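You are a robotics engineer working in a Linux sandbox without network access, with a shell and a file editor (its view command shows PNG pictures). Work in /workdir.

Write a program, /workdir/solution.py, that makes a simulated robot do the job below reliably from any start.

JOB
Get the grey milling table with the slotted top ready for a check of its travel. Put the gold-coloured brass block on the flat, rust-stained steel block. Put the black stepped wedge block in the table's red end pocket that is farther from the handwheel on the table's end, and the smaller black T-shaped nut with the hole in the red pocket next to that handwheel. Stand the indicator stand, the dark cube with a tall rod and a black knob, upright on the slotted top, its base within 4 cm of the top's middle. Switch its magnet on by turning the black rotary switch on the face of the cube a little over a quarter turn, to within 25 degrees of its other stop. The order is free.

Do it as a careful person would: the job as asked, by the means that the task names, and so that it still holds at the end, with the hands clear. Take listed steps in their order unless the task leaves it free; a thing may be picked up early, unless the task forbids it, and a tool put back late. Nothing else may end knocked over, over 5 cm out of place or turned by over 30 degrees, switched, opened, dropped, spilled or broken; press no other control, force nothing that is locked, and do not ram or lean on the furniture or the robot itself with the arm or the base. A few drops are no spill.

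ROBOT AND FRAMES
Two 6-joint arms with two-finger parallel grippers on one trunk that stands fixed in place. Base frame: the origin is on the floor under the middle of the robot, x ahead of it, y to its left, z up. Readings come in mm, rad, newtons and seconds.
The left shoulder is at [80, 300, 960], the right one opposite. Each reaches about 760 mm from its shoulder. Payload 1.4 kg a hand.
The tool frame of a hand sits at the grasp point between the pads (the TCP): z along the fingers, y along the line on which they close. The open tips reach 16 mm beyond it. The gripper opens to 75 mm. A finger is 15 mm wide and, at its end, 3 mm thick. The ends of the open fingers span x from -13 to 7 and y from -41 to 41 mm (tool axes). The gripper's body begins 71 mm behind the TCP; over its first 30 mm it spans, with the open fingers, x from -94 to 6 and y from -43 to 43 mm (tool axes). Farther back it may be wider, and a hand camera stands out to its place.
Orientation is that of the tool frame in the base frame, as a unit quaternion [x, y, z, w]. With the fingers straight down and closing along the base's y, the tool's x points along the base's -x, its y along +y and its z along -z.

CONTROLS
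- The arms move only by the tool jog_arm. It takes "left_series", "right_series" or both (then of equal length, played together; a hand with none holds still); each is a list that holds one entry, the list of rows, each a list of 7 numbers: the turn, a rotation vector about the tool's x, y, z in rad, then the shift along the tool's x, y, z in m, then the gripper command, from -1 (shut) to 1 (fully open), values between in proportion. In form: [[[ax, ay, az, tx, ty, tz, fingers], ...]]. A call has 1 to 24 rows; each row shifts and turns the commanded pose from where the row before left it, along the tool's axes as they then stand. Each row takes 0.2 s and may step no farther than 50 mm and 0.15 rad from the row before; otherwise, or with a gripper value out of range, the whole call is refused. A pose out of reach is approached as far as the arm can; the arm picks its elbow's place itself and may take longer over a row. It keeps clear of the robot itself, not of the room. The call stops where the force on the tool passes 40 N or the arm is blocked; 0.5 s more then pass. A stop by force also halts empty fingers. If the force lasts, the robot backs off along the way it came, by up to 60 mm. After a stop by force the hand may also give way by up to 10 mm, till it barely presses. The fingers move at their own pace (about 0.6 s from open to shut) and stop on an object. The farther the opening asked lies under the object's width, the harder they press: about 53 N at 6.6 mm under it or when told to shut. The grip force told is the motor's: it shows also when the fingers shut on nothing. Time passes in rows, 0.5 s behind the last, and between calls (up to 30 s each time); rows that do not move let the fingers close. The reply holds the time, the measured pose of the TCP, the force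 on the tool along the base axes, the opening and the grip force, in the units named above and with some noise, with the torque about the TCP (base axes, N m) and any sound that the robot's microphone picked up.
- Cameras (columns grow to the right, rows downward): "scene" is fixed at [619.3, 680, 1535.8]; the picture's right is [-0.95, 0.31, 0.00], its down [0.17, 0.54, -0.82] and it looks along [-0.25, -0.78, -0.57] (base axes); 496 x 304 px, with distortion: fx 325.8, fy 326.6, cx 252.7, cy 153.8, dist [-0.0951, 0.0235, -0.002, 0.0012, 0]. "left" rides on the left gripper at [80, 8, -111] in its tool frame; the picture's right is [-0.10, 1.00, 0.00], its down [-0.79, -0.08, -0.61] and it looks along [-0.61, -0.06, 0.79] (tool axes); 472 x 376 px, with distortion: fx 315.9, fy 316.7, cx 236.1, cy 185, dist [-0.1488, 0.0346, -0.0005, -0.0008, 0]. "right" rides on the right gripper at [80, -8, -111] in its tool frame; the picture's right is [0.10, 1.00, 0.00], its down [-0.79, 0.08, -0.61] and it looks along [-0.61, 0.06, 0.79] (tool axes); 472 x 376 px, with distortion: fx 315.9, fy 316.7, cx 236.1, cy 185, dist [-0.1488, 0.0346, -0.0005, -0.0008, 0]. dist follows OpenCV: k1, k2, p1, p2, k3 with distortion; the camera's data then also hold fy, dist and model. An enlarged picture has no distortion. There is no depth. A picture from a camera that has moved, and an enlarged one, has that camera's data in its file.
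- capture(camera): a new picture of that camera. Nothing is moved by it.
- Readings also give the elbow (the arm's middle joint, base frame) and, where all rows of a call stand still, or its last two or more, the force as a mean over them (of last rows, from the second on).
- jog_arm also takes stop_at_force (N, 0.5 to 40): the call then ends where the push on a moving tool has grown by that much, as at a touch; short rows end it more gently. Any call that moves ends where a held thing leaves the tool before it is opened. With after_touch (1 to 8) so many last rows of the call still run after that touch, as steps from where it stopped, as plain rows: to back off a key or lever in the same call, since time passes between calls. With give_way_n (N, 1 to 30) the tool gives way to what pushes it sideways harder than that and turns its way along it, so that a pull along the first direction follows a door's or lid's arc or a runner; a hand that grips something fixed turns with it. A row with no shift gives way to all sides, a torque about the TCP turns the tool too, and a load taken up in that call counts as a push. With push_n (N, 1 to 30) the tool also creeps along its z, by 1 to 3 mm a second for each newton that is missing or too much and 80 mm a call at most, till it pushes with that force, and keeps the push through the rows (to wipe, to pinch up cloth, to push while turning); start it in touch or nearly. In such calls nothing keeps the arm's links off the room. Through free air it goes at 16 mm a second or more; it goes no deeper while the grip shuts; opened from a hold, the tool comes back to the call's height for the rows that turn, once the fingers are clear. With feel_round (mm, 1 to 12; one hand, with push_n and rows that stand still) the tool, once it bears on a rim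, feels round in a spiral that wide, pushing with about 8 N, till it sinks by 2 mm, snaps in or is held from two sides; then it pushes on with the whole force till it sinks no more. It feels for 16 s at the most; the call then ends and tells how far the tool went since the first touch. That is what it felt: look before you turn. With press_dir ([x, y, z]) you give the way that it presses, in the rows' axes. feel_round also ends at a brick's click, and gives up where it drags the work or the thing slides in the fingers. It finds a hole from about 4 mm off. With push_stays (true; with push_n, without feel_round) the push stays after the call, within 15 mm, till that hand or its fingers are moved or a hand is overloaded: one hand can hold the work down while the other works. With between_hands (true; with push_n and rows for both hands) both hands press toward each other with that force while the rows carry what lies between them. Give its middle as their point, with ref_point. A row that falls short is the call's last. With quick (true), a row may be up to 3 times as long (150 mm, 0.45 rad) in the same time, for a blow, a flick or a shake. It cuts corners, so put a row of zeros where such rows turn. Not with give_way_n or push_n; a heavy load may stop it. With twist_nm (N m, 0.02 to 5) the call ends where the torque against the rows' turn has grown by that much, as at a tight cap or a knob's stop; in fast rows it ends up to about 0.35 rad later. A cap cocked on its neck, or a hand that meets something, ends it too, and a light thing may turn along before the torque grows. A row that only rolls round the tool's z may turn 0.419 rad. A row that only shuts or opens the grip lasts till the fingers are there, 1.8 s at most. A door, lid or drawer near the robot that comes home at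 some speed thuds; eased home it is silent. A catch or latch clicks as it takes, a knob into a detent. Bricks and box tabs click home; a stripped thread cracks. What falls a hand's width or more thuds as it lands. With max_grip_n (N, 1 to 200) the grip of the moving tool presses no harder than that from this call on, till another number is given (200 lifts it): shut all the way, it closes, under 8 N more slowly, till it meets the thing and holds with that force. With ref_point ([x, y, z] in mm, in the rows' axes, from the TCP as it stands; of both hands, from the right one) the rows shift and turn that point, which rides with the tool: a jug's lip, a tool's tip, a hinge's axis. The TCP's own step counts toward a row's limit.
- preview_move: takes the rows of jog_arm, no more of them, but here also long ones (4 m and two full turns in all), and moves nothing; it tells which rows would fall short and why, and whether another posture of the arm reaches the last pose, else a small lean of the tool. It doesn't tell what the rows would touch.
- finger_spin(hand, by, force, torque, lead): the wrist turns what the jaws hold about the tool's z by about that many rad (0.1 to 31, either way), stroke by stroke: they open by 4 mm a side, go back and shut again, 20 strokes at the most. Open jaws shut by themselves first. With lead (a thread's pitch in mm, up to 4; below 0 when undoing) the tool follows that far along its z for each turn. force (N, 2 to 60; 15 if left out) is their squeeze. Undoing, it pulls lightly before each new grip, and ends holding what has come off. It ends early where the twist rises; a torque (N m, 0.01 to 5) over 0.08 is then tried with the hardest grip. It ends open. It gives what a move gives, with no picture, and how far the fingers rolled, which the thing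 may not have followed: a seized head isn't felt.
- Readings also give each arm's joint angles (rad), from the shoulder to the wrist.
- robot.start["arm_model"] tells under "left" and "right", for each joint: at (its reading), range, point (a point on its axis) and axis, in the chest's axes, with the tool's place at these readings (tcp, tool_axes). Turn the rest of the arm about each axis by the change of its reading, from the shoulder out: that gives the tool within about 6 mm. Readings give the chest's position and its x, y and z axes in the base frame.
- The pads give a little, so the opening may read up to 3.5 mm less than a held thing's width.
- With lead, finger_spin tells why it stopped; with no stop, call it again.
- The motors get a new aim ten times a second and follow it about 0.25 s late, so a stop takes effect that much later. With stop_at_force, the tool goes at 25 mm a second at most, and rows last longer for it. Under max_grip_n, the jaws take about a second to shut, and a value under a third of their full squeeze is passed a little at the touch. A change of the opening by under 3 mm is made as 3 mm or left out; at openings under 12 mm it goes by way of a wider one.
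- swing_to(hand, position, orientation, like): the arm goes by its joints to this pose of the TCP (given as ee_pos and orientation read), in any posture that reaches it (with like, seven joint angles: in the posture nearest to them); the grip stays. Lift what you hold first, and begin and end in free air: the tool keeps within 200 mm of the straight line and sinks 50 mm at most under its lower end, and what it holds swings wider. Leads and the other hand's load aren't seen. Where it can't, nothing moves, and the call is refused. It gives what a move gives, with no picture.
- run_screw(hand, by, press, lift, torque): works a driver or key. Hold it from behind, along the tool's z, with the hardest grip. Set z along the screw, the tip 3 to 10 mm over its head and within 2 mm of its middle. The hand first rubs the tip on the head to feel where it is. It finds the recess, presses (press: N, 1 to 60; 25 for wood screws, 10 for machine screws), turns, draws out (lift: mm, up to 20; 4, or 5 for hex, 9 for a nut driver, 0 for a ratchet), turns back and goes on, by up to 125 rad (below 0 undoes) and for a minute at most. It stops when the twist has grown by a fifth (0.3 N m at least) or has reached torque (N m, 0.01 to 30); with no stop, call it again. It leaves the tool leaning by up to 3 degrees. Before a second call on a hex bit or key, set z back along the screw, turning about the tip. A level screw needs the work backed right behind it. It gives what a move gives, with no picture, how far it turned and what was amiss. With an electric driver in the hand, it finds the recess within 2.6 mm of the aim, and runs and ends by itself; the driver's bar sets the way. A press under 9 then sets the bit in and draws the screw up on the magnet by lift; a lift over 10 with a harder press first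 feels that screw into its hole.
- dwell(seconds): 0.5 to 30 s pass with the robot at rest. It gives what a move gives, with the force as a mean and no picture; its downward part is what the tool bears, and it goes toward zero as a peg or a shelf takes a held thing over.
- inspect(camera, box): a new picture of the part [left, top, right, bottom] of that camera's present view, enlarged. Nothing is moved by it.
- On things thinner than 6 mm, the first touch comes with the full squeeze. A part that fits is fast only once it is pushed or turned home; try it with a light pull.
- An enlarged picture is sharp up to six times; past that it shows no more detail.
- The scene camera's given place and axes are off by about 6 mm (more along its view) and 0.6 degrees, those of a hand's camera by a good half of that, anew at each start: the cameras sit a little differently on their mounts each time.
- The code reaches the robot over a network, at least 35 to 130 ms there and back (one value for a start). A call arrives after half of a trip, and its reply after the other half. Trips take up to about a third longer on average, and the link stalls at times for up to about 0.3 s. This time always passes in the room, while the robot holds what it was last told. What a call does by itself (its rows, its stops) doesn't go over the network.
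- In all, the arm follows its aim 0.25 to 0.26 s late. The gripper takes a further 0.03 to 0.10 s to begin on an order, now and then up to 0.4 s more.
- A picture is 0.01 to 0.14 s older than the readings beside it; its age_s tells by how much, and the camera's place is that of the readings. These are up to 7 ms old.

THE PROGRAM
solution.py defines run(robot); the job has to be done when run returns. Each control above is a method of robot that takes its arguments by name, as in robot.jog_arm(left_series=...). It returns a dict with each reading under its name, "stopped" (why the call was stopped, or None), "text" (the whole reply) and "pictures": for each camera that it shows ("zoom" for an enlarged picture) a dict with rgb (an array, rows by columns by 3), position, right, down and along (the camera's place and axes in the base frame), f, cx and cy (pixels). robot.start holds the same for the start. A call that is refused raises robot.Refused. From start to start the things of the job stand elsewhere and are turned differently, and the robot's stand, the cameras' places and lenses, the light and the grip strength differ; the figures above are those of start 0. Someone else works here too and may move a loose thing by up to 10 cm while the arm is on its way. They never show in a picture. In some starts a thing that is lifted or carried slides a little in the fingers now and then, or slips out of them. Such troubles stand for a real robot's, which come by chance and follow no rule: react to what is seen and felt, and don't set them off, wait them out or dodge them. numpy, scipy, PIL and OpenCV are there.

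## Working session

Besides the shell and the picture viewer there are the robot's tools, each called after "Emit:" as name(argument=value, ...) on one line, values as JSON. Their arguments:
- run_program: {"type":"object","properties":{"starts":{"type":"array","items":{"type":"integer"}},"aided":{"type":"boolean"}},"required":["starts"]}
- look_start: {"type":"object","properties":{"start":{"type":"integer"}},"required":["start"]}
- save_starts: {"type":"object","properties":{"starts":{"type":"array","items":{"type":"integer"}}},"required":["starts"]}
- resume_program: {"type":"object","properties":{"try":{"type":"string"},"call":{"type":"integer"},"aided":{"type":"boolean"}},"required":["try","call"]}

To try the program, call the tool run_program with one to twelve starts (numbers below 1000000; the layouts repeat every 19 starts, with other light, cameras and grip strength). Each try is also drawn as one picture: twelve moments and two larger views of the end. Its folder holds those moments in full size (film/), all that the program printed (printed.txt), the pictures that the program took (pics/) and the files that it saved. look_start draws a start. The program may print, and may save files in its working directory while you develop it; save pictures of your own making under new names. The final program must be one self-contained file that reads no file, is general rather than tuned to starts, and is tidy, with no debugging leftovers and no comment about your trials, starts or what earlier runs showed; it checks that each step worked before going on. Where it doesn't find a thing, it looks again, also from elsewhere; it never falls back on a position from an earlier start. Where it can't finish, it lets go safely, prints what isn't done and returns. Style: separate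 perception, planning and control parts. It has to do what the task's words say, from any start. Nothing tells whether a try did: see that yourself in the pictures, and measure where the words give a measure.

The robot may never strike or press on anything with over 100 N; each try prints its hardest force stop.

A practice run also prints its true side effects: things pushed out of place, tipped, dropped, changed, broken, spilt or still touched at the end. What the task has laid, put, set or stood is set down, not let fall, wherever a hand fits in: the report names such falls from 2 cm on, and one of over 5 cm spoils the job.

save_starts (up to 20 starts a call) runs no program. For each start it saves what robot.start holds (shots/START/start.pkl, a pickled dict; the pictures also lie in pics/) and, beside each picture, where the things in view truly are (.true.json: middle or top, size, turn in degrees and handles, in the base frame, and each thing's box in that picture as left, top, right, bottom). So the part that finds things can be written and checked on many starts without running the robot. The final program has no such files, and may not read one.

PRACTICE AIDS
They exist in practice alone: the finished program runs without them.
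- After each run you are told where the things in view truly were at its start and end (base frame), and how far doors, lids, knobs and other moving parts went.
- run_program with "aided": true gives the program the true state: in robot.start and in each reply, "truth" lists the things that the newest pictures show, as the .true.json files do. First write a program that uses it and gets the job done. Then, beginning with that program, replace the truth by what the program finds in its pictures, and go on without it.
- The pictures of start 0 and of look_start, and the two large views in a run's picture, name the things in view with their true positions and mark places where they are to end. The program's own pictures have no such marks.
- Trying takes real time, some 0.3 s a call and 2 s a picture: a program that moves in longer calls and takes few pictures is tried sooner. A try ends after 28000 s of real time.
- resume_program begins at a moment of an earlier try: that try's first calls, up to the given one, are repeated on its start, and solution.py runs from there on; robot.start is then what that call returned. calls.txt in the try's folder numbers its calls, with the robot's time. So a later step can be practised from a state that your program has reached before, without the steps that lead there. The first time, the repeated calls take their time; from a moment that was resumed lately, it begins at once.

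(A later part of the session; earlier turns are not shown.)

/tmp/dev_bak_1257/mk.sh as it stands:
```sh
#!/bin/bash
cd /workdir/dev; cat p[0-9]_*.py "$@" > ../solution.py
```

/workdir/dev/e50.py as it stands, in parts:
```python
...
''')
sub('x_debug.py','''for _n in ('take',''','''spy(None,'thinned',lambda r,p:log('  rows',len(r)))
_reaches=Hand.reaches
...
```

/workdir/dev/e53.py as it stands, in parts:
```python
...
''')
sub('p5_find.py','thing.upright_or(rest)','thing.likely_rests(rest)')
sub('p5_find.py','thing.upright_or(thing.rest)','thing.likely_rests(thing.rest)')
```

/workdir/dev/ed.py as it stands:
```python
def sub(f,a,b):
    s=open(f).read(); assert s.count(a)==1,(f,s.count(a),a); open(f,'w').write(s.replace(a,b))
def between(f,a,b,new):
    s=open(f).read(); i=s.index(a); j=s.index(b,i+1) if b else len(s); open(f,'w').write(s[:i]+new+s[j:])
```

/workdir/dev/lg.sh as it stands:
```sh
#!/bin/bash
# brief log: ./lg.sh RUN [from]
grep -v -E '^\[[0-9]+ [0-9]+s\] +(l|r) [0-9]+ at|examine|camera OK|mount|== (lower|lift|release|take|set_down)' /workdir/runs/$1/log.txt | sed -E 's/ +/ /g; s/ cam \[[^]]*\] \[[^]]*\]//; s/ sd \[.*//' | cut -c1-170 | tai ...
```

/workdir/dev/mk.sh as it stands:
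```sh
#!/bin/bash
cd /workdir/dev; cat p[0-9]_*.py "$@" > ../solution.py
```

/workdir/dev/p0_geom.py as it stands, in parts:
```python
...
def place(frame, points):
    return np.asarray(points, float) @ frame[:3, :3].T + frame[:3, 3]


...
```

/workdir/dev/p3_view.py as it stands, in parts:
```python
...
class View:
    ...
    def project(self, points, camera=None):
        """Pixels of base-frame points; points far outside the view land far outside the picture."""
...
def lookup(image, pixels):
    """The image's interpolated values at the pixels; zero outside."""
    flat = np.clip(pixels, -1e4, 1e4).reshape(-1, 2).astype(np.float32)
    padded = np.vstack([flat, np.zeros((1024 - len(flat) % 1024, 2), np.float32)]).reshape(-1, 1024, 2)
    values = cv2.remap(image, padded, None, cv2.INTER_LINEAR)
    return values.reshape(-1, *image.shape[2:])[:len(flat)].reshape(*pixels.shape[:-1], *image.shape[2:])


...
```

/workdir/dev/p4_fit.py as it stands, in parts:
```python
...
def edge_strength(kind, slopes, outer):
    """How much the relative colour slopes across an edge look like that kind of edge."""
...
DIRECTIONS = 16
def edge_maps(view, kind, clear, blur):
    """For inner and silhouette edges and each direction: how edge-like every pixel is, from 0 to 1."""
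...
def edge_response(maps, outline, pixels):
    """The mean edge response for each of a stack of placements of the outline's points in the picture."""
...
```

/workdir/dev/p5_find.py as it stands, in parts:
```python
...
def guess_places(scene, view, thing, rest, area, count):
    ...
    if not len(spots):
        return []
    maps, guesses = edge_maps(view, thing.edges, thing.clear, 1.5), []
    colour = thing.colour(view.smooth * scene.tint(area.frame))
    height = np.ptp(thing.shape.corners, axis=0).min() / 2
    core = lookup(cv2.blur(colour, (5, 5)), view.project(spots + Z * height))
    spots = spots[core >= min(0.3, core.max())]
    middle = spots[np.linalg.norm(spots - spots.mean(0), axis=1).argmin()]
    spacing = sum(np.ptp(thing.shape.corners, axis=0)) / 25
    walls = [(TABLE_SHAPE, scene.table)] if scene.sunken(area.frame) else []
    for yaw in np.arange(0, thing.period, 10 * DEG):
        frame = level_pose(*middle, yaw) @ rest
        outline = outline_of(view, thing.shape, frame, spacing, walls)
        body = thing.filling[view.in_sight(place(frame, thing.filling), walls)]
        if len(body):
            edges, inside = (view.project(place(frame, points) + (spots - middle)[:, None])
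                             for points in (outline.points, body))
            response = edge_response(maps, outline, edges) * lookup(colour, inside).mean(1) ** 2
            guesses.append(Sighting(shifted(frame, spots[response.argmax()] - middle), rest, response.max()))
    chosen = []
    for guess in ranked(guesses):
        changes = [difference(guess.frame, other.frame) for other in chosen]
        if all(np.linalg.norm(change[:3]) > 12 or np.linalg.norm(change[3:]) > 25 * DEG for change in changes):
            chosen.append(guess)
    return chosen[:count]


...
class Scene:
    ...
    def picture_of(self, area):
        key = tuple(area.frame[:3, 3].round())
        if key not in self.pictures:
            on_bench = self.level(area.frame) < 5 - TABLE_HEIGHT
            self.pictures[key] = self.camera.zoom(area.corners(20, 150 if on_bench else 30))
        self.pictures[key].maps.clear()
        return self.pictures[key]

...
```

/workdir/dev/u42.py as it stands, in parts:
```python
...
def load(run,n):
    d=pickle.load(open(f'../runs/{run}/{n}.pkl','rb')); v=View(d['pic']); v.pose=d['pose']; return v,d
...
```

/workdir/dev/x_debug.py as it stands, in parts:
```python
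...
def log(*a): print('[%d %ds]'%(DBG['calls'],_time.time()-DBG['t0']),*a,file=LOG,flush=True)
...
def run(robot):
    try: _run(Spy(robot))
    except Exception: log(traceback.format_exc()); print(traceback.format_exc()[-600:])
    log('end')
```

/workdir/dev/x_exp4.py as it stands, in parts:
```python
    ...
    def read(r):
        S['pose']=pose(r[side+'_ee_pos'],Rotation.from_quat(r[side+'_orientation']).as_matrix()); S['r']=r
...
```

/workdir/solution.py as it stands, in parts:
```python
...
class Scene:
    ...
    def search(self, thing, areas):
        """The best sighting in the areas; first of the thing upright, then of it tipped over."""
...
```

```bash
cd /workdir/dev; sed -n 75,169p p4_fit.py | grep -n "def edge_maps" -A42; grep -n "def clearance" -B32 -A14 p6_arm.py | sed -n 1,75p
```

```text
34:def edge_maps(view, kind, clear, blur):
35-    """For inner and silhouette edges and each direction: how edge-like every pixel is, from 0 to 1."""
36-    if (kind, clear) not in view.maps:
37-        image = cv2.GaussianBlur(view.smooth, (0, 0), 0.6)
38-        level = cv2.GaussianBlur(view.smooth.mean(2), (0, 0), 4)[..., None] + 20
39-        across, down = (cv2.Sobel(image, -1, *order) / 8 / level for order in ((1, 0), (0, 1)))
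40-        angles = (np.arange(DIRECTIONS) * 2 * np.pi / DIRECTIONS).astype(np.float32)
41-        slopes = [across * np.cos(angle) + down * np.sin(angle) for angle in angles]
42-        sideways = np.roll([edge_strength("any", slope, False) for slope in slopes], DIRECTIONS // 4, 0)
43-        strength = np.array([[edge_strength(kind, slope, outer) for slope in slopes] for outer in (False, True)])
44-        strength = np.maximum(strength - sideways, 0) ** 2
45-        likeness = strength / (strength + np.float32(clear) ** 2)
46-        view.maps[kind, clear] = np.pad(likeness, ((0, 0), (0, 0), (1, 1), (1, 1)))
47-    maps = view.maps[kind, clear]
48-    blurred = np.array([cv2.GaussianBlur(layer, (0, 0), blur) for layer in maps.reshape(-1, *maps.shape[2:])])
49-    blurred[:, [0, -1]], blurred[:, :, [0, -1]] = 0, 0
50-    return blurred
51-
52-
53-def edge_response(maps, outline, pixels):
54-    """The mean edge response for each of a stack of placements of the outline's points in the picture."""
55-    layers, rows, columns = maps.shape
56-    angles = np.arctan2(outline.normals[:, 1], outline.normals[:, 0])
57-    layer = np.round(angles * DIRECTIONS / (2 * np.pi)).astype(int) % DIRECTIONS + DIRECTIONS * outline.outer
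58-    column = np.clip(pixels[..., 0] + 1.5, 0, columns - 1).astype(np.int32)
59-    row = np.clip(pixels[..., 1] + 1.5, 0, rows - 1).astype(np.int32)
60-    return maps.ravel()[(layer * rows + row) * columns + column] @ outline.weights.astype(np.float32)
61-
62-
63-def search_edges(target, prior, tries=4000):
64-    """Random search, from coarse to fine, for the parameters that lay the target's edges on the picture's."""
65-    view, zero, root = target.view, np.zeros(len(prior)), np.linalg.cholesky(prior)
66-    view.pose = target.camera(zero)
67-    frame = target.frame(zero)
68-    spacing = np.clip(7 / view.scale(frame[:3, 3]), 1.5, 10.0)
69-    outline = outline_of(view, target.shape, frame, spacing, target.blockers)
70-    if not len(outline.points):
71-        return zero
72-    pixels = np.array([view.project(place(target.frame(values), outline.points), target.camera(values))
73-                       for values in (zero, *root.T / 100)])
74-    slopes = (pixels[1:] - pixels[0]) * 100
75-    across = (slopes * outline.normals).sum(-1)
76-    firmness = across @ across.T / len(outline.points)
168-
169-@dataclass
170-class Block:
171-    """A box that is in the way."""
172-    frame: np.ndarray
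173-    low: tuple
174-    high: tuple
175-    margin: float = 0.0
176-
177-    def distance(self, points):
178-        beyond = (np.abs(place(inverse(self.frame), points) - np.add(self.low, self.high) / 2)
179-                  - np.subtract(self.high, self.low) / 2)
180-        outside = np.maximum(beyond, 0)
181-        inside = np.minimum(np.maximum(np.maximum(beyond[..., 0], beyond[..., 1]), beyond[..., 2]), 0)
182-        return np.sqrt(np.einsum("...i,...i", outside, outside)) + inside - self.margin
183-
184-
185-FAR_ENOUGH = 40.0
186-
187-
188-def gaps(frames, balls, blocks):
189-    """For each of a stack of frames, the least gap between the blocks and the balls that ride in it."""
190-    centres = balls[:, :3] @ np.swapaxes(frames[:, :3, :3], 1, 2) + frames[:, None, :3, 3]
191-    middle = (balls[:, :3].min(0) + balls[:, :3].max(0)) / 2
192-    radius = (np.linalg.norm(balls[:, :3] - middle, axis=1) + balls[:, 3]).max()
193-    middles, least = frames[:, :3, :3] @ middle + frames[:, :3, 3], np.full(len(frames), FAR_ENOUGH)
194-    for block in blocks:
195-        near = block.distance(middles) - radius < least
196-        least[near] = np.minimum(least[near], (block.distance(centres[near]) - balls[:, 3]).min(1))
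197-    return least
198-
199-
200:def clearance(arm, joints, balls, blocks):
201-    """For each posture, the least gap between the blocks and the arm with these tool-frame balls."""
202-    links, radii = arm_balls(arm, joints)
203-    return np.min([gaps(arm.forward(joints), balls, blocks),
204-                   *[(block.distance(links) - radii).min(1) for block in blocks]], 0)
205-
206-
207-def furniture(table):
208-    """The milling table with its slides, wheels and screws, and the bench under it."""
209-    bench = -TABLE_HEIGHT
210-    return [*[Block(table, low, high) for low, high in TABLE_BOXES],
211-            Block(table, (-150, -215, bench - 60), (900, 1200, bench)),
212-            Block(table, (-135, -130, bench), (135, 135, -42), 4),
213-            Block(table, (-115, -60, bench), (-80, 65, -17), 6),
214-            Block(table, (-185, -45, -112), (-110, 60, -22), 8),
```

```bash
cd /workdir/dev; cat > e54.py <<'EOF'
from ed import *
between('p4_fit.py','''        angles = (np.arange(DIRECTIONS)''','''    blurred[:, [0, -1]]''','''        maps = view.maps[kind, clear] = np.zeros((2 * DIRECTIONS, *view.size[::-1] + 2), np.float32)
        for direction in range(DIRECTIONS):
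            angle = direction * 2 * np.pi / DIRECTIONS
            cos, sin = np.float32([np.cos(angle), np.sin(angle)])
            slope, sideways = across * cos + down * sin, edge_strength("any", across * sin - down * cos, False)
            for outer in (False, True):
                strength = np.maximum(edge_strength(kind, slope, outer) - sideways, 0) ** 2
                maps[direction + DIRECTIONS * outer, 1:-1, 1:-1] = strength / (strength + np.float32(clear) ** 2)
    blurred = view.maps[kind, clear].copy()
    for layer in blurred:
        layer[:] = cv2.GaussianBlur(layer, (0, 0), blur)
''')
sub('p5_find.py','''        self.pictures[key].maps.clear()
''','''        for view in self.pictures.values():     # their edge maps take much memory
            view.maps.clear()
''')
EOF
cat > u56.py <<'EOF'
from u42 import *
v,d=load('031_start305','z012'); out={k:edge_maps(v,k,0.03,1.5) for k in ('any','dark','rim')}
if sys.argv[1]=='a': pickle.dump(out,open('/tmp/maps.pkl','wb'))
else:
    old=pickle.load(open('/tmp/maps.pkl','rb')); print([(k,out[k].dtype,old[k].dtype,out[k].shape==old[k].shape,np.abs(out[k]-old[k]).max()) for k in out])
EOF
python u56.py a; PYTHONPATH=. python e54.py; python u56.py b; rm /tmp/maps.pkl; OMP_NUM_THREADS=1 python u55.py
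```

```text
[('any', dtype('float32'), dtype('float32'), True, np.float32(8.6426735e-07)), ('dark', dtype('float32'), dtype('float32'), True, np.float32(8.6426735e-07)), ('rim', dtype('float32'), dtype('float32'), True, np.float32(9.834766e-07))]
after imports 86
view                   peak    3 MB kept   2 rss 92 maxrss 94  0.0s
(305, 496, 3)
guess_table            peak   10 MB kept   0 rss 96 maxrss 105  4.0s
indicator stand        peak  154 MB kept  19 rss 118 maxrss 276  4.6s
    0.81 [ 21. 354. -97.] -90
indicator stand        peak  131 MB kept  18 rss 125 maxrss 276  3.5s
    0.41 [ 81. -30.  -0.] 40
steel block            peak   85 MB kept  18 rss 153 maxrss 276  1.1s
    0.89 [-99. 294. -97.] 90
brass block            peak   65 MB kept  18 rss 124 maxrss 276  0.8s
    0.93 [-29.  94.  -0.] 91
wedge block            peak   91 MB kept  18 rss 126 maxrss 276  1.8s
    0.94 [-28.  -6.  -0.] -88
T-nut                  peak   54 MB kept  18 rss 156 maxrss 276  0.6s
    0.80 [-28. -96.   0.] 91
dry                    peak   72 MB kept   0 rss 142 maxrss 276  17.7s
viewpoints             peak    2 MB kept   0 rss 142 maxrss 276  0.0s
```

```bash
cd /workdir/dev; cat > e55.py <<'EOF'
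from ed import *
sub('p5_find.py','''            edges, inside = (view.project(place(frame, points) + (spots - middle)[:, None])
                             for points in (outline.points, body))
            response = edge_response(maps, outline, edges) * lookup(colour, inside).mean(1) ** 2
''','''            response = np.concatenate([
                edge_response(maps, outline, view.project(place(frame, outline.points) + shifts))
                * lookup(colour, view.project(place(frame, body) + shifts)).mean(1) ** 2 for shifts in batches])
''')
sub('p5_find.py','''    spacing = sum(np.ptp(thing.shape.corners, axis=0)) / 25
''','''    batches = np.array_split((spots - middle)[:, None], len(spots) // 400 + 1)
    spacing = sum(np.ptp(thing.shape.corners, axis=0)) / 25
''')
sub('x_debug.py','''    log('end')''','''    import resource; log('end','maxrss',resource.getrusage(0).ru_maxrss>>10)''')
EOF
PYTHONPATH=. python e55.py; OMP_NUM_THREADS=1 python u55.py; awk 'length>120 {print FILENAME": "FNR}' p[0-9]_*.py; for r in 301 315; do ./lg.sh 031_start$r | grep -E 'FAILURE|plan|survey|look_over|SOUND' | cut -c1-150; done
```

```text
after imports 87
view                   peak    3 MB kept   2 rss 92 maxrss 94  0.0s
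(305, 496, 3)
guess_table            peak   10 MB kept   0 rss 97 maxrss 104  4.0s
indicator stand        peak   46 MB kept  19 rss 120 maxrss 143  4.5s
    0.81 [ 21. 354. -97.] -90
indicator stand        peak   46 MB kept  18 rss 146 maxrss 146  3.0s
    0.41 [ 81. -30.  -0.] 40
steel block            peak   46 MB kept  18 rss 145 maxrss 146  1.1s
    0.89 [-99. 294. -97.] 90
brass block            peak   46 MB kept  18 rss 144 maxrss 146  0.8s
    0.93 [-29.  94.  -0.] 91
wedge block            peak   46 MB kept  18 rss 145 maxrss 146  1.8s
    0.94 [-28.  -6.  -0.] -88
T-nut                  peak   46 MB kept  18 rss 143 maxrss 146  0.6s
    0.80 [-28. -96.   0.] 91
dry                    peak   72 MB kept   0 rss 142 maxrss 194  17.9s
viewpoints             peak    2 MB kept   0 rss 142 maxrss 194  0.0s
[24 902s] survey [('indic', (90, 389, -97, -44)), ('steel', (-89, 408, -97, 134)), ('brass', (28, 108, 0, 104)), ('wedge', (-29, -7, 0, -91)), ('T-nut
[24 907s] plan T-nut right cost 10.9 width 22 low 3.5 skew 0 tilt 39 head -9 to [ -25.5 -130. 0. ] 60 stop
[28 952s] plan T-nut right cost 10.8 width 22 low 3.5 skew 0 tilt 35 head -9 to [ -25.5 -130. 0. ] 60 stop
[45 1006s] plan T-nut right cost 5.4 width 11.6 low 8 skew 0 tilt 39 head 49 to [ 0. -196. -16.] 0 goal
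[65 1069s] plan wedge block left cost 10.0 width 17 low 16 skew 0 tilt 57 head 37 to [-48. 192. -16.] -170 goal
[71 1095s] plan wedge block left cost 9.6 width 17 low 16 skew 0 tilt 57 head 37 to [-25. 192. -16.] -170 goal
[84 1125s] FAILURE Failure a move of the left hand failed (stopped in row 10 (left hand): the held thing left the tool; the commanded pose is now the 
[98 1165s] survey [('indic', (90, 389, -97, -44)), ('steel', (-89, 408, -97, 134)), ('brass', (28, 108, 0, 104)), ('wedge', (-15, 56, 0, -123)), ('T-n
[98 1166s] plan wedge block left cost 8.8 width 17 low 16 skew 0 tilt 48 head -2 to [-48. 192. -16.] -170 goal
[119 1230s] plan brass block left cost 7.0 width 25 low 2.5 skew 0 tilt 54 head 40 to [-88.6 407.9 -77.1] 29 goal
[141 1309s] plan indicator stand left cost 5.5 width 12 low 2.5 skew 0 tilt 85 head -15 to [ 0. -4. 0.] -50 goal
[149 1354s] FAILURE Failure a move of the left hand failed (stopped in row 5 (left hand): the held thing left the tool; the commanded pose is now the 
[164 1439s] survey [('indic', (101, 394, -97, -45)), ('steel', (-89, 408, -97, 134)), ('brass', (-90, 410, -77, 30)), ('wedge', (-46, 193, -16, -169))
[164 1441s] plan indicator stand left cost 5.4 width 12 low 2.5 skew 0 tilt 85 head -17 to [ 0. -4. 0.] -50 goal
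[180 1578s] survey [('indic', (1, -9, 0, -51)), ('steel', (-89, 408, -97, 134)), ('brass', (-90, 410, -77, 30)), ('wedge', (-46, 193, -16, -169)), ('T
[195 1628s] SOUND ['heard: click']
[209 1678s] survey [('indic', (2, -10, 0, -50)), ('steel', (-89, 408, -97, 134)), ('brass', (-90, 410, -77, 30)), ('wedge', (-46, 193, -16, -169)), ('
[22 929s] survey [('indic', (-21, 239, -97, -72)), ('steel', (-99, 357, -97, 40)), ('brass', (-32, 103, 0, 24)), ('wedge', (22, -17, 0, 152)), ('T-nut
[22 930s] plan T-nut right cost 6.7 width 22 low 3.5 skew 0 tilt 35 head 2 to [ -48. -196. -16.] 10 goal
[26 946s] plan T-nut right cost 6.6 width 22 low 3.5 skew 0 tilt 35 head 2 to [ -48. -196. -16.] 10 goal
[44 1008s] plan wedge block right cost 10.8 width 17 low 16 skew 0 tilt 54 head 62 to [-48. 192. -16.] 100 goal
[61 1073s] plan brass block right cost 5.9 width 50 low 2.5 skew 0 tilt 28 head 8 to [-98.9 357.1 -77.1] 40 goal
[78 1130s] plan indicator stand right cost 4.6 width 12 low 2.5 skew 0 tilt 75 head -12 to [ 0. -4. 0.] -110 goal
[87 1165s] FAILURE Failure a move of the right hand failed (stopped in row 7 (right hand): the held thing left the tool; the commanded pose is now the
[102 1246s] survey [('indic', (-32, 265, -97, -70)), ('steel', (-99, 357, -97, 40)), ('brass', (-100, 361, -77, 41)), ('wedge', (-43, 193, -16, 101)),
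[102 1249s] plan indicator stand right cost 4.6 width 12 low 2.5 skew 0 tilt 75 head -13 to [ 0. -4. 0.] -110 goal
[119 1377s] survey [('indic', (-5, -1, 0, -109)), ('steel', (-99, 357, -97, 40)), ('brass', (-100, 361, -77, 41)), ('wedge', (-43, 193, -16, 101)), ('
[131 1427s] SOUND ['heard: click']
[141 1467s] survey [('indic', (-6, 0, 0, -107)), ('steel', (-99, 357, -97, 40)), ('brass', (-100, 361, -77, 41)), ('wedge', (-43, 193, -16, 101)), ('T
```

```bash
cd /workdir/dev; ./mk.sh; cd ..; python - <<'EOF'
import ast,re
s=open('solution.py').read(); t=ast.parse(s)
names=set()
for n in ast.walk(t):
    if isinstance(n,(ast.FunctionDef,ast.ClassDef)): names.add(n.name)
    if isinstance(n,(ast.Import,ast.ImportFrom)): names|={(a.asname or a.name) for a in n.names}
for n in t.body:
    if isinstance(n,ast.Assign):
        for x in ast.walk(n.targets[0]):
            if isinstance(x,ast.Name): names.add(x.id)
print('used once:',[n for n in names if len(re.findall(r'\b'+n+r'\b',s))<2])
print('lines',s.count('\n'),'open(' in s,'truth' in s,'pickle' in s)
for i,l in enumerate(s.split('\n'),1):
    if re.search(r'\b(trial|try \d|start \d|starts|earlier|run \d|debug|TODO)\b',l,re.I): print(i,l)
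print([l.strip() for l in s.split('\n') if 'print(' in l])
EOF
grep -n '^# ---' solution.py | cut -c1-8,66-140
```

```text
used once: ['run', '__post_init__']
lines 2435 False False False
427     """One picture with its camera. The pose starts as told and is improved by fitting."""
['print(f"Planning anew: {failure}.")', 'print(f"Looking anew: {failure}.")', 'print(f"Not done: {step.words}.")']
33:# ------- geometry
105:# ------- models: shapes
203:# ------- models: the table, the things and the hand
313:# ------- models: how the things look and are held
424:# ------- perception: pictures and edges
517:# ------- perception: fitting shapes to edges
688:# ------- perception: finding the table
727:# ------- perception: finding things
1014:# ------- perception: the hand cameras
1099:# ------- planning: the arm
1217:# ------- planning: clearance
1321:# ------- planning: paths
1430:# ------- planning: grasps and placements
1582:# ------- planning: the switch
1605:# ------- control: one hand
1839:# ------- planning: where things go
2020:# ------- control: moving, looking and searching
2303:# ------- control: the job
```

Emit:
run_program(starts=[416,403,413,407,417,408])

```text
start 416: the program ran to its end; ended at 425 s after 200 calls; force stops 0; side effects: step block was let fall 5 cm into its place; picture: runs/032_start416/film.png
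truly, at the start (base frame, mm): brass block middle [550.0, -30.0, 990.0], turned -90.0 degrees; steel block middle [480.0, 170.0, 890.0], turned -90.0 degrees; step block middle [550.0, -130.0, 992.0], turned -88.0 degrees; left red pocket top [579.0, 70.0, 961.0], turned -90.0 degrees; T-slot nut middle [550.0, -220.0, 984.0], turned -90.0 degrees; right red pocket top [578.0, -318.0, 961.0], turned -90.0 degrees; magnetic indicator stand middle [600.0, 230.0, 992.0], turned -90.0 degrees; slotted table top top [579.0, -128.0, 977.0], turned -90.0 degrees; magnet switch middle [564.0, 229.0, 906.0], turned to 0.0 degrees (shut 0.0, open 100.0); front handwheel middle [411.0, -114.0, 911.0], turned to -1.4 degrees (shut 0.0, open 360.0); front handwheel grip middle [368.0, -84.0, 898.0], turned to -0.3 degrees (shut 0.0, open 360.0); right wing screw middle [477.0, -166.0, 946.0], turned to 0.0 degrees (shut 0.0, open 180.0); stand arm middle [613.0, 234.0, 985.0], turned to -0.0 degrees (shut 0.0, open 360.0); stand clamp middle [600.0, 230.0, 1012.0], slid to -0.0 (shut -10.0, open 75.0); clamp knob middle [602.0, 201.0, 1012.0], turned to 180.0 degrees (shut 0.0, open 180.0); left wing screw middle [477.0, -75.0, 946.0], turned to 0.0 degrees (shut 0.0, open 180.0)
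truly, at the end (base frame, mm): brass block middle [550.0, -30.0, 990.0], turned -90.0 degrees; steel block middle [480.0, 170.0, 890.0], turned -90.0 degrees; step block middle [555.0, -58.0, 992.0], turned -91.0 degrees; left red pocket top [579.0, 70.0, 961.0], turned -90.0 degrees; T-slot nut middle [581.0, -322.0, 968.0], turned 0.0 degrees; right red pocket top [578.0, -318.0, 961.0], turned -90.0 degrees; magnetic indicator stand middle [600.0, 230.0, 992.0], turned -90.0 degrees; slotted table top top [579.0, -128.0, 977.0], turned -90.0 degrees; magnet switch middle [564.0, 229.0, 906.0], turned to 0.0 degrees (shut 0.0, open 100.0); end handwheel middle [578.0, -403.0, 954.0], turned to 0.4 degrees (shut 0.0, open 360.0); end handwheel grip middle [596.0, -447.0, 927.0], turned to -0.0 degrees (shut 0.0, open 360.0); right wing screw middle [477.0, -166.0, 946.0], turned to 0.0 degrees (shut 0.0, open 180.0)
truly, parts that move: magnet switch turns from 0 (shut) to 100 (open) degrees: 0 at the start, 0 to 0 on the way, 0 at the end; front handwheel turns from 0 (shut) to 360 (open) degrees: -1.4 at the start, -1.5 to -1.4 on the way, -1.5 at the end; front handwheel grip turns from 0 (shut) to 360 (open) degrees: -0.3 at the start, -0.3 to -0.3 on the way, -0.3 at the end; right wing screw turns from 0 (shut) to 180 (open) degrees: 0 at the start, 0 to 0 on the way, 0 at the end; stand arm turns from 0 (shut) to 360 (open) degrees: -0 at the start, -0 to -0 on the way, -0 at the end; stand clamp slides from -10 (shut) to 75 (open) mm: -0 at the start, -0 to -0 on the way, -0 at the end; clamp knob turns from 0 (shut) to 180 (open) degrees: 180 at the start, 180 to 180 on the way, 180 at the end; left wing screw turns from 0 (shut) to 180 (open) degrees: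 0 at the start, 0 to 0 on the way, 0 at the end
Looking anew: a move of the right hand failed (stopped in row 7 (right hand): the held thing left the tool; the commanded pose is now the measured one).
Looking anew: the wedge block is not where it was.
Looking anew: the wedge block is not where it was.
Looking anew: the wedge block is not where it was.
Looking anew: the wedge block is not where it was.
Looking anew: the wedge block is not where it was.
Looking anew: the wedge block is not where it was.
Looking anew: the wedge block is not where it was.
Looking anew: the wedge block is not where it was.
Looking anew: the wedge block is not where it was.
Looking anew: the wedge block is not where it was.
Looking anew: the wedge block is not where it was.
Not done: the wedge in the pocket farther from the handwheel.
Not done: the brass block on the steel block.
Not done: the stand in the middle of the top.
Not done: the magnet switched on.

start 403: the program ran to its end; ended at 270 s after 125 calls; force stops 0; side effects: none; picture: runs/032_start403/film.png
truly, at the start (base frame, mm): brass block middle [430.0, -104.0, 990.0], turned 86.0 degrees; steel block middle [351.0, 53.0, 890.0], turned -6.0 degrees; step block middle [506.0, -203.0, 992.0], turned 120.0 degrees; left red pocket top [479.0, -31.0, 961.0], turned -90.0 degrees; T-slot nut middle [546.0, -299.0, 984.0], turned 143.0 degrees; right red pocket top [478.0, -419.0, 961.0], turned -90.0 degrees; magnetic indicator stand middle [453.0, 121.0, 992.0], turned -102.0 degrees; slotted table top top [478.0, -228.0, 977.0], turned -90.0 degrees; magnet switch middle [418.0, 128.0, 906.0], turned to 0.0 degrees (shut 0.0, open 100.0); stand clamp middle [453.0, 121.0, 1012.0], slid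 to -0.0 (shut -10.0, open 75.0); stand arm middle [467.0, 122.0, 985.0], turned to -0.0 degrees (shut 0.0, open 360.0); right wing screw middle [377.0, -266.0, 946.0], turned to -0.0 degrees (shut 0.0, open 180.0); clamp knob middle [449.0, 92.0, 1012.0], turned to 180.0 degrees (shut 0.0, open 180.0); end handwheel middle [478.0, -503.0, 954.0], turned to 0.6 degrees (shut 0.0, open 360.0); front handwheel middle [311.0, -214.0, 911.0], turned to -2.1 degrees (shut 0.0, open 360.0); end handwheel grip middle [496.0, -547.0, 927.0], turned to 0.1 degrees (shut 0.0, open 360.0)
truly, at the end (base frame, mm): brass block middle [352.0, 54.0, 912.0], turned 84.0 degrees; steel block middle [351.0, 53.0, 890.0], turned -6.0 degrees; step block middle [480.0, -33.0, 976.0], turned 170.0 degrees; left red pocket top [479.0, -31.0, 961.0], turned -90.0 degrees; T-slot nut middle [480.0, -422.0, 968.0], turned 179.0 degrees; magnetic indicator stand middle [488.0, -236.0, 1090.0], turned -100.0 degrees; slotted table top top [478.0, -228.0, 977.0], turned -90.0 degrees; magnet switch middle [453.0, -229.0, 1003.0], turned to 99.9 degrees (shut 0.0, open 100.0); end handwheel middle [478.0, -503.0, 954.0], turned to 0.6 degrees (shut 0.0, open 360.0); right wing screw middle [377.0, -266.0, 946.0], turned to 0.0 degrees (shut 0.0, open 180.0); end handwheel grip middle [496.0, -547.0, 927.0], turned to 0.1 degrees (shut 0.0, open 360.0); front handwheel middle [311.0, -214.0, 911.0], turned to -2.2 degrees (shut 0.0, open 360.0); front handwheel grip middle [268.0, -184.0, 898.0], turned to -0.1 degrees (shut 0.0, open 360.0); clamp knob middle [485.0, -265.0, 1109.0], turned to 180.0 degrees (shut 0.0, open 180.0); left wing screw middle [377.0, -176.0, 946.0], turned to 0.0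 degrees (shut 0.0, open 180.0); slotted table middle [478.0, -237.0, 960.0], slid to -0.0 (shut -95.0, open 115.0)
truly, parts that move: magnet switch turns from 0 (shut) to 100 (open) degrees: 0 at the start, 0 to 99.9 on the way, 99.9 at the end; stand clamp slides from -10 (shut) to 75 (open) mm: -0 at the start, -0.2 to -0 on the way, -0.2 at the end; stand arm turns from 0 (shut) to 360 (open) degrees: -0 at the start, -0 to -0 on the way, -0 at the end; right wing screw turns from 0 (shut) to 180 (open) degrees: -0 at the start, -0 to -0 on the way, 0 at the end; clamp knob turns from 0 (shut) to 180 (open) degrees: 180 at the start, 180 to 180 on the way, 180 at the end; end handwheel turns from 0 (shut) to 360 (open) degrees: 0.6 at the start, 0.6 to 0.6 on the way, 0.6 at the end; front handwheel turns from 0 (shut) to 360 (open) degrees: -2.1 at the start, -2.2 to -2.1 on the way, -2.2 at the end; end handwheel grip turns from 0 (shut) to 360 (open) degrees: 0.1 at the start, 0.1 to 0.1 on the way, 0.1 at the end

start 413: the program ran to its end; ended at 322 s after 150 calls; force stops 0; side effects: none; picture: runs/032_start413/film.png
truly, at the start (base frame, mm): brass block middle [571.0, -67.0, 990.0], turned -91.0 degrees; steel block middle [458.0, 107.0, 890.0], turned -102.0 degrees; step block middle [549.0, -219.0, 992.0], turned 171.0 degrees; left red pocket top [579.0, -31.0, 961.0], turned -90.0 degrees; T-slot nut middle [507.0, -274.0, 984.0], turned -37.0 degrees; right red pocket top [578.0, -419.0, 961.0], turned -90.0 degrees; magnetic indicator stand middle [685.0, 131.0, 992.0], turned 108.0 degrees; slotted table top top [578.0, -228.0, 977.0], turned -90.0 degrees; magnet switch middle [719.0, 143.0, 906.0],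 turned to 0.0 degrees (shut 0.0, open 100.0); front handwheel grip middle [368.0, -184.0, 898.0], turned to -1.2 degrees (shut 0.0, open 360.0); front handwheel middle [411.0, -214.0, 911.0], turned to -2.5 degrees (shut 0.0, open 360.0); cross slide table middle [557.0, -220.0, 905.0], turned -90.0 degrees; saddle middle [578.0, -220.0, 931.0], slid to -0.0 (shut -25.0, open 75.0); slotted table middle [578.0, -237.0, 960.0], slid to -0.0 (shut -95.0, open 115.0); clamp knob middle [674.0, 158.0, 1012.0], turned to 180.0 degrees (shut 0.0, open 180.0); stand arm middle [674.0, 123.0, 985.0], turned to -0.0 degrees (shut 0.0, open 360.0)
truly, at the end (base frame, mm): brass block middle [459.0, 107.0, 912.0], turned -11.0 degrees; steel block middle [458.0, 107.0, 890.0], turned -102.0 degrees; step block middle [531.0, -33.0, 976.0], turned 180.0 degrees; left red pocket top [579.0, -31.0, 961.0], turned -90.0 degrees; T-slot nut middle [582.0, -422.0, 968.0], turned 0.0 degrees; right red pocket top [578.0, -419.0, 961.0], turned -90.0 degrees; magnetic indicator stand middle [578.0, -224.0, 1090.0], turned -70.0 degrees; front handwheel middle [411.0, -214.0, 911.0], turned to -2.6 degrees (shut 0.0, open 360.0); front handwheel grip middle [368.0, -184.0, 898.0], turned to -1.2 degrees (shut 0.0, open 360.0); end handwheel middle [578.0, -503.0, 954.0], turned to 0.6 degrees (shut 0.0, open 360.0); end handwheel grip middle [596.0, -547.0, 927.0], turned to 0.5 degrees (shut 0.0, open 360.0)
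truly, parts that move: magnet switch turns from 0 (shut) to 100 (open) degrees: 0 at the start, 0 to 99.5 on the way, 99.5 at the end; front handwheel grip turns from 0 (shut) to 360 (open) degrees: -1.2 at the start, -1.2 to -1.2 on the way, -1.2 at the end; front handwheel turns from 0 (shut) to 360 (open) degrees: -2.5 at the start, -2.6 to -2.5 on the way, -2.6 at the end; saddle slides from -25 (shut) to 75 (open) mm: -0 at the start, -0 to -0 on the way, -0 at the end; slotted table slides from -95 (shut) to 115 (open) mm: -0 at the start, -0 to -0 on the way, -0 at the end; clamp knob turns from 0 (shut) to 180 (open) degrees: 180 at the start, 180 to 180 on the way, 180 at the end; stand arm turns from 0 (shut) to 360 (open) degrees: -0 at the start, -0 to -0 on the way, -0 at the end; end handwheel turns from 0 (shut) to 360 (open) degrees: 0.6 at the start, 0.6 to 0.6 on the way, 0.6 at the end
Planning anew: the T-nut has moved.

start 407: the program ran to its end; ended at 274 s after 134 calls; force stops 0; side effects: none; picture: runs/032_start407/film.png
truly, at the start (base frame, mm): brass block middle [623.0, -43.0, 990.0], turned 115.0 degrees; steel block middle [490.0, 202.0, 890.0], turned -34.0 degrees; step block middle [555.0, -171.0, 992.0], turned -16.0 degrees; left red pocket top [578.0, 20.0, 961.0], turned -90.0 degrees; T-slot nut middle [602.0, -218.0, 984.0], turned 33.0 degrees; right red pocket top [579.0, -368.0, 961.0], turned -90.0 degrees; magnetic indicator stand middle [660.0, 188.0, 992.0], turned -126.0 degrees; slotted table top top [579.0, -178.0, 977.0], turned -90.0 degrees; front handwheel middle [411.0, -164.0, 911.0], turned to -2.7 degrees (shut 0.0, open 360.0); front handwheel grip middle [368.0, -134.0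, 898.0], turned to -1.0 degrees (shut 0.0, open 360.0); cross slide table middle [557.0, -170.0, 905.0], turned -90.0 degrees; slotted table middle [579.0, -187.0, 960.0], slid to -0.0 (shut -95.0, open 115.0); saddle middle [578.0, -170.0, 931.0], slid to -0.0 (shut -25.0, open 75.0); clamp knob middle [645.0, 163.0, 1012.0], turned to 180.0 degrees (shut 0.0, open 180.0); stand clamp middle [660.0, 188.0, 1012.0], slid to -0.0 (shut -10.0, open 75.0); stand arm middle [673.0, 183.0, 985.0], turned to -0.0 degrees (shut 0.0, open 360.0)
truly, at the end (base frame, mm): brass block middle [489.0, 203.0, 912.0], turned 146.0 degrees; steel block middle [490.0, 202.0, 890.0], turned -34.0 degrees; step block middle [530.0, 18.0, 976.0], turned 0.0 degrees; left red pocket top [578.0, 20.0, 961.0], turned -90.0 degrees; T-slot nut middle [580.0, -371.0, 968.0], turned 0.0 degrees; right red pocket top [579.0, -368.0, 961.0], turned -90.0 degrees; magnetic indicator stand middle [562.0, -176.0, 1090.0], turned -94.0 degrees; slotted table top top [579.0, -178.0, 977.0], turned -90.0 degrees; end handwheel middle [579.0, -453.0, 954.0], turned to 0.6 degrees (shut 0.0, open 360.0); front handwheel middle [411.0, -164.0, 911.0], turned to -2.8 degrees (shut 0.0, open 360.0); end handwheel grip middle [596.0, -497.0, 927.0], turned to 0.4 degrees (shut 0.0, open 360.0); front handwheel grip middle [368.0, -134.0, 898.0], turned to -1.0 degrees (shut 0.0, open 360.0)
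truly, parts that move: front handwheel turns from 0 (shut) to 360 (open) degrees: -2.7 at the start, -2.8 to -2.7 on the way, -2.8 at the end; front handwheel grip turns from 0 (shut) to 360 (open) degrees: -1 at the start, -1 to -1 on the way, -1 at the end; slotted table slides from -95 (shut) to 115 (open) mm: -0 at the start, -0 to -0 on the way, -0 at the end; saddle slides from -25 (shut) to 75 (open) mm: -0 at the start, -0 to -0 on the way, -0 at the end; clamp knob turns from 0 (shut) to 180 (open) degrees: 180 at the start, 180 to 180 on the way, 180 at the end; stand clamp slides from -10 (shut) to 75 (open) mm: -0 at the start, -0.3 to -0 on the way, -0.3 at the end; stand arm turns from 0 (shut) to 360 (open) degrees: -0 at the start, -0 to -0 on the way, 0 at the end; end handwheel turns from 0 (shut) to 360 (open) degrees: 0.6 at the start, 0.6 to 0.6 on the way, 0.6 at the end

start 417: the program ran to its end; ended at 390 s after 182 calls; force stops 0; side effects: none; picture: runs/032_start417/film.png
truly, at the start (base frame, mm): brass block middle [550.0, -80.0, 990.0], turned -90.0 degrees; steel block middle [480.0, 120.0, 890.0], turned -90.0 degrees; step block middle [550.0, -180.0, 992.0], turned -88.0 degrees; left red pocket top [579.0, 20.0, 961.0], turned -90.0 degrees; T-slot nut middle [550.0, -270.0, 984.0], turned -90.0 degrees; right red pocket top [578.0, -368.0, 961.0], turned -90.0 degrees; magnetic indicator stand middle [600.0, 180.0, 992.0], turned -90.0 degrees; slotted table top top [579.0, -178.0, 977.0], turned -90.0 degrees; magnet switch middle [564.0, 179.0, 906.0], turned to 0.0 degrees (shut 0.0, open 100.0); front handwheel middle [411.0, -164.0, 911.0], turned to -1.4 degrees (shut 0.0, open 360.0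); front handwheel grip middle [368.0, -134.0, 898.0], turned to -0.3 degrees (shut 0.0, open 360.0); left wing screw middle [477.0, -125.0, 946.0], turned to 0.0 degrees (shut 0.0, open 180.0); stand arm middle [613.0, 184.0, 985.0], turned to -0.0 degrees (shut 0.0, open 360.0); stand clamp middle [600.0, 180.0, 1012.0], slid to -0.0 (shut -10.0, open 75.0); clamp knob middle [602.0, 151.0, 1012.0], turned to 180.0 degrees (shut 0.0, open 180.0); cross slide table middle [557.0, -170.0, 905.0], turned -90.0 degrees
truly, at the end (base frame, mm): brass block middle [480.0, 122.0, 912.0], turned -45.0 degrees; steel block middle [480.0, 120.0, 890.0], turned -90.0 degrees; step block middle [528.0, 20.0, 976.0], turned -20.0 degrees; left red pocket top [579.0, 20.0, 961.0], turned -90.0 degrees; T-slot nut middle [581.0, -372.0, 968.0], turned 179.0 degrees; right red pocket top [578.0, -368.0, 961.0], turned -90.0 degrees; magnetic indicator stand middle [580.0, -179.0, 1090.0], turned -87.0 degrees; magnet switch middle [544.0, -180.0, 1003.0], turned to 99.5 degrees (shut 0.0, open 100.0); end handwheel middle [578.0, -453.0, 954.0], turned to 0.5 degrees (shut 0.0, open 360.0); right wing screw middle [477.0, -216.0, 946.0], turned to 0.0 degrees (shut 0.0, open 180.0); front handwheel middle [411.0, -164.0, 911.0], turned to -1.6 degrees (shut 0.0, open 360.0); end handwheel grip middle [596.0, -497.0, 927.0], turned to -0.0 degrees (shut 0.0, open 360.0); front handwheel grip middle [368.0, -134.0, 898.0], turned to -0.3 degrees (shut 0.0, open 360.0)
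truly, parts that move: magnet switch turns from 0 (shut) to 100 (open) degrees: 0 at the start, 0 to 99.5 on the way, 99.5 at the end; front handwheel turns from 0 (shut) to 360 (open) degrees: -1.4 at the start, -1.6 to -1.4 on the way, -1.6 at the end; front handwheel grip turns from 0 (shut) to 360 (open) degrees: -0.3 at the start, -0.3 to -0.3 on the way, -0.3 at the end; left wing screw turns from 0 (shut) to 180 (open) degrees: 0 at the start, 0 to 0 on the way, 0 at the end; stand arm turns from 0 (shut) to 360 (open) degrees: -0 at the start, -0 to -0 on the way, 0 at the end; stand clamp slides from -10 (shut) to 75 (open) mm: -0 at the start, -0.3 to -0 on the way, -0.3 at the end; clamp knob turns from 0 (shut) to 180 (open) degrees: 180 at the start, 180 to 180 on the way, 180 at the end; slotted table slides from -95 (shut) to 115 (open) mm: -0 at the start, -0 to -0 on the way, -0 at the end
Looking anew: a move of the right hand failed (stopped in row 5 (right hand): the held thing left the tool; the commanded pose is now the measured one).

start 408: the program ran to its end; ended at 314 s after 150 calls; force stops 0; side effects: none; picture: runs/032_start408/film.png
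truly, at the start (base frame, mm): brass block middle [602.0, -39.0, 990.0], turned 65.0 degrees; steel block middle [454.0, 108.0, 890.0], turned -83.0 degrees; step block middle [603.0, -241.0, 992.0], turned -108.0 degrees; left red pocket top [578.0, 19.0, 961.0], turned -90.0 degrees; T-slot nut middle [600.0, -318.0, 984.0], turned 17.0 degrees; right red pocket top [578.0, -369.0, 961.0], turned -90.0 degrees; magnetic indicator stand middle [614.0, 164.0, 992.0], turned 39.0 degrees; slotted table top top [578.0, -178.0, 977.0], turned -90.0 degrees; magnet switch middle [637.0, 136.0, 906.0], turned to 0.0 degrees (shut 0.0, open 100.0); front handwheel middle [411.0, -164.0, 911.0], turned to -1.6 degrees (shut 0.0, open 360.0); front handwheel grip middle [367.0, -134.0, 898.0], turned to -0.4 degrees (shut 0.0, open 360.0); right wing screw middle [477.0, -216.0, 946.0], turned to 0.0 degrees (shut 0.0, open 180.0); left wing screw middle [477.0, -126.0, 946.0], turned to 0.0 degrees (shut 0.0, open 180.0); stand arm middle [603.0, 172.0, 985.0], turned to -0.0 degrees (shut 0.0, open 360.0); stand clamp middle [614.0, 164.0, 1012.0], slid to -0.0 (shut -10.0, open 75.0); cross slide table middle [556.0, -170.0, 905.0], turned -90.0 degrees
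truly, at the end (base frame, mm): brass block middle [456.0, 107.0, 912.0], turned 23.0 degrees; steel block middle [454.0, 108.0, 890.0], turned -83.0 degrees; step block middle [532.0, 18.0, 976.0], turned -20.0 degrees; left red pocket top [578.0, 19.0, 961.0], turned -90.0 degrees; T-slot nut middle [579.0, -371.0, 968.0], turned 0.0 degrees; right red pocket top [578.0, -369.0, 961.0], turned -90.0 degrees; magnetic indicator stand middle [572.0, -176.0, 1090.0], turned -70.0 degrees; magnet switch middle [538.0, -188.0, 1003.0], turned to 99.2 degrees (shut 0.0, open 100.0); end handwheel middle [578.0, -453.0, 954.0], turned to 0.7 degrees (shut 0.0, open 360.0); right wing screw middle [477.0, -216.0, 946.0], turned to 0.0 degrees (shut 0.0, open 180.0); front handwheel middle [411.0, -164.0, 911.0], turned to -1.8 degrees (shut 0.0, open 360.0); front handwheel grip middle [367.0, -134.0, 898.0], turned to -0.4 degrees (shut 0.0, open 360.0); end handwheel grip middle [596.0, -497.0, 927.0], turned to 0.1 degrees (shut 0.0, open 360.0)
truly, parts that move: magnet switch turns from 0 (shut) to 100 (open) degrees: 0 at the start, 0 to 99.2 on the way, 99.2 at the end; front handwheel turns from 0 (shut) to 360 (open) degrees: -1.6 at the start, -1.8 to -1.6 on the way, -1.8 at the end; front handwheel grip turns from 0 (shut) to 360 (open) degrees: -0.4 at the start, -0.4 to -0.4 on the way, -0.4 at the end; right wing screw turns from 0 (shut) to 180 (open) degrees: 0 at the start, 0 to 0 on the way, 0 at the end; left wing screw turns from 0 (shut) to 180 (open) degrees: 0 at the start, 0 to 0 on the way, 0 at the end; stand arm turns from 0 (shut) to 360 (open) degrees: -0 at the start, -0.1 to -0 on the way, -0.1 at the end; stand clamp slides from -10 (shut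) to 75 (open) mm: -0 at the start, -0.3 to -0 on the way, -0.3 at the end; slotted table slides from -95 (shut) to 115 (open) mm: -0 at the start, -0 to -0 on the way, -0 at the end
```

```bash
cd /workdir/runs/032_start416; ls pics | grep png | tr '\n' ' '; sed -n 62,112p calls.txt | tr '\n' ';'; cat pics/$(ls pics | grep right.json | tail -1)
```

```text
000_left.png 000_right.png 000_scene.png 006_scene.png 007_zoom.png 008_zoom.png 009_zoom.png 010_zoom.png 011_zoom.png 013_zoom.png 014_zoom.png 016_zoom.png 017_zoom.png 019_zoom.png 020_zoom.png 021_zoom.png 023_zoom.png 024_zoom.png 026_zoom.png 027_zoom.png 028_zoom.png 029_zoom.png 031_zoom.png 034_right.png 036_right.png 039_right.png 041_right.png 044_right.png 046_right.png 054_right.png 060_right.png 063_right.png 065_right.png 076_right.png 083_right.png 086_right.png 088_right.png 102_zoom.png 103_zoom.png 104_zoom.png 105_zoom.png 106_zoom.png 107_zoom.png 108_zoom.png 109_zoom.png 110_zoom.png 112_zoom.png 113_zoom.png 117_left.png 119_left.png 122_left.png 126_zoom.png 127_zoom.png 128_zoom.png 129_zoom.png 130_zoom.png 134_left.png 138_zoom.png 139_zoom.png 140_zoom.png 141_zoom.png 142_zoom.png 146_left.png 149_zoom.png 150_zoom.png 151_zoom.png 152_zoom.png 153_zoom.png 157_left.png 160_zoom.png 161_zoom.png 162_zoom.png 163_zoom.png 165_zoom.png 168_left.png 172_zoom.png 173_zoom.png 174_zoom.png 175_zoom.png 176_zoom.png 179_left.png 183_zoom.png 184_zoom.png 185_zoom.png 186_zoom.png 187_zoom.png 190_left.png 194_zoom.png 195_zoom.png 196_zoom.png 197_zoom.png 198_zoom.png 201_left.png 205_zoom.png 206_zoom.png 207_zoom.png 208_zoom.png 209_zoom.png 212_left.png 216_zoom.png 217_zoom.png 218_zoom.png 219_zoom.png 220_zoom.png 223_left.png 227_zoom.png 228_zoom.png 229_zoom.png 230_zoom.png 231_zoom.png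 234_left.png 62 125.2 s jog_arm;63 126.2 s jog_arm;64 128.8 s jog_arm;65 128.9 s capture;66 135.9 s jog_arm;67 135.9 s capture;68 138.8 s jog_arm;69 138.8 s capture;70 141.4 s jog_arm;71 142.2 s jog_arm;72 143.0 s jog_arm;73 144.1 s jog_arm;74 145.1 s jog_arm;75 146.5 s jog_arm;76 148.6 s jog_arm;77 149.4 s swing_to;78 150.2 s jog_arm;79 155.6 s jog_arm;80 157.2 s jog_arm;81 157.3 s inspect;82 158.3 s inspect;83 158.7 s inspect;84 159.1 s inspect;85 159.6 s inspect;86 160.2 s inspect;87 161.3 s inspect;88 163.7 s inspect;89 164.2 s inspect;90 165.0 s inspect;91 165.9 s inspect;92 177.1 s jog_arm;93 178.4 s jog_arm;94 178.5 s capture;95 181.6 s jog_arm;96 181.7 s capture;97 187.6 s jog_arm;98 187.7 s capture;99 195.7 s jog_arm;100 197.5 s jog_arm;101 197.6 s inspect;102 198.6 s inspect;103 199.0 s inspect;104 199.4 s inspect;105 200.1 s inspect;106 209.3 s jog_arm;107 211.1 s jog_arm;108 211.1 s capture;109 219.0 s jog_arm;110 220.8 s jog_arm;111 220.9 s inspect;112 222.0 s inspect;{"position": [410.4, -137.9, 999.9], "right": [-0.0679, 0.9956, -0.0652], "down": [-0.007, 0.0649, 0.9979], "along": [0.9977, 0.0682, 0.0025], "f": 315.9, "cx": 236.1, "cy": 185.0, "fy": 316.7, "dist": [-0.1488, 0.0346, -0.0005, -0.0008, 0], "model": "radial", "age_s": 0.021}
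```

```bash
cd /workdir/runs/032_start416/pics; python - <<'EOF'
import cv2,numpy as np
ims=[cv2.resize(cv2.imread(f+'.png'),(472,376) if 'zoom' not in f else (472,290)) for f in ('122_left','134_left','113_zoom','129_zoom')]
cv2.imwrite('/workdir/v/a.png',np.vstack([np.hstack(ims[:2]),np.hstack(ims[2:])]))
EOF
```

```text
(no output)
```

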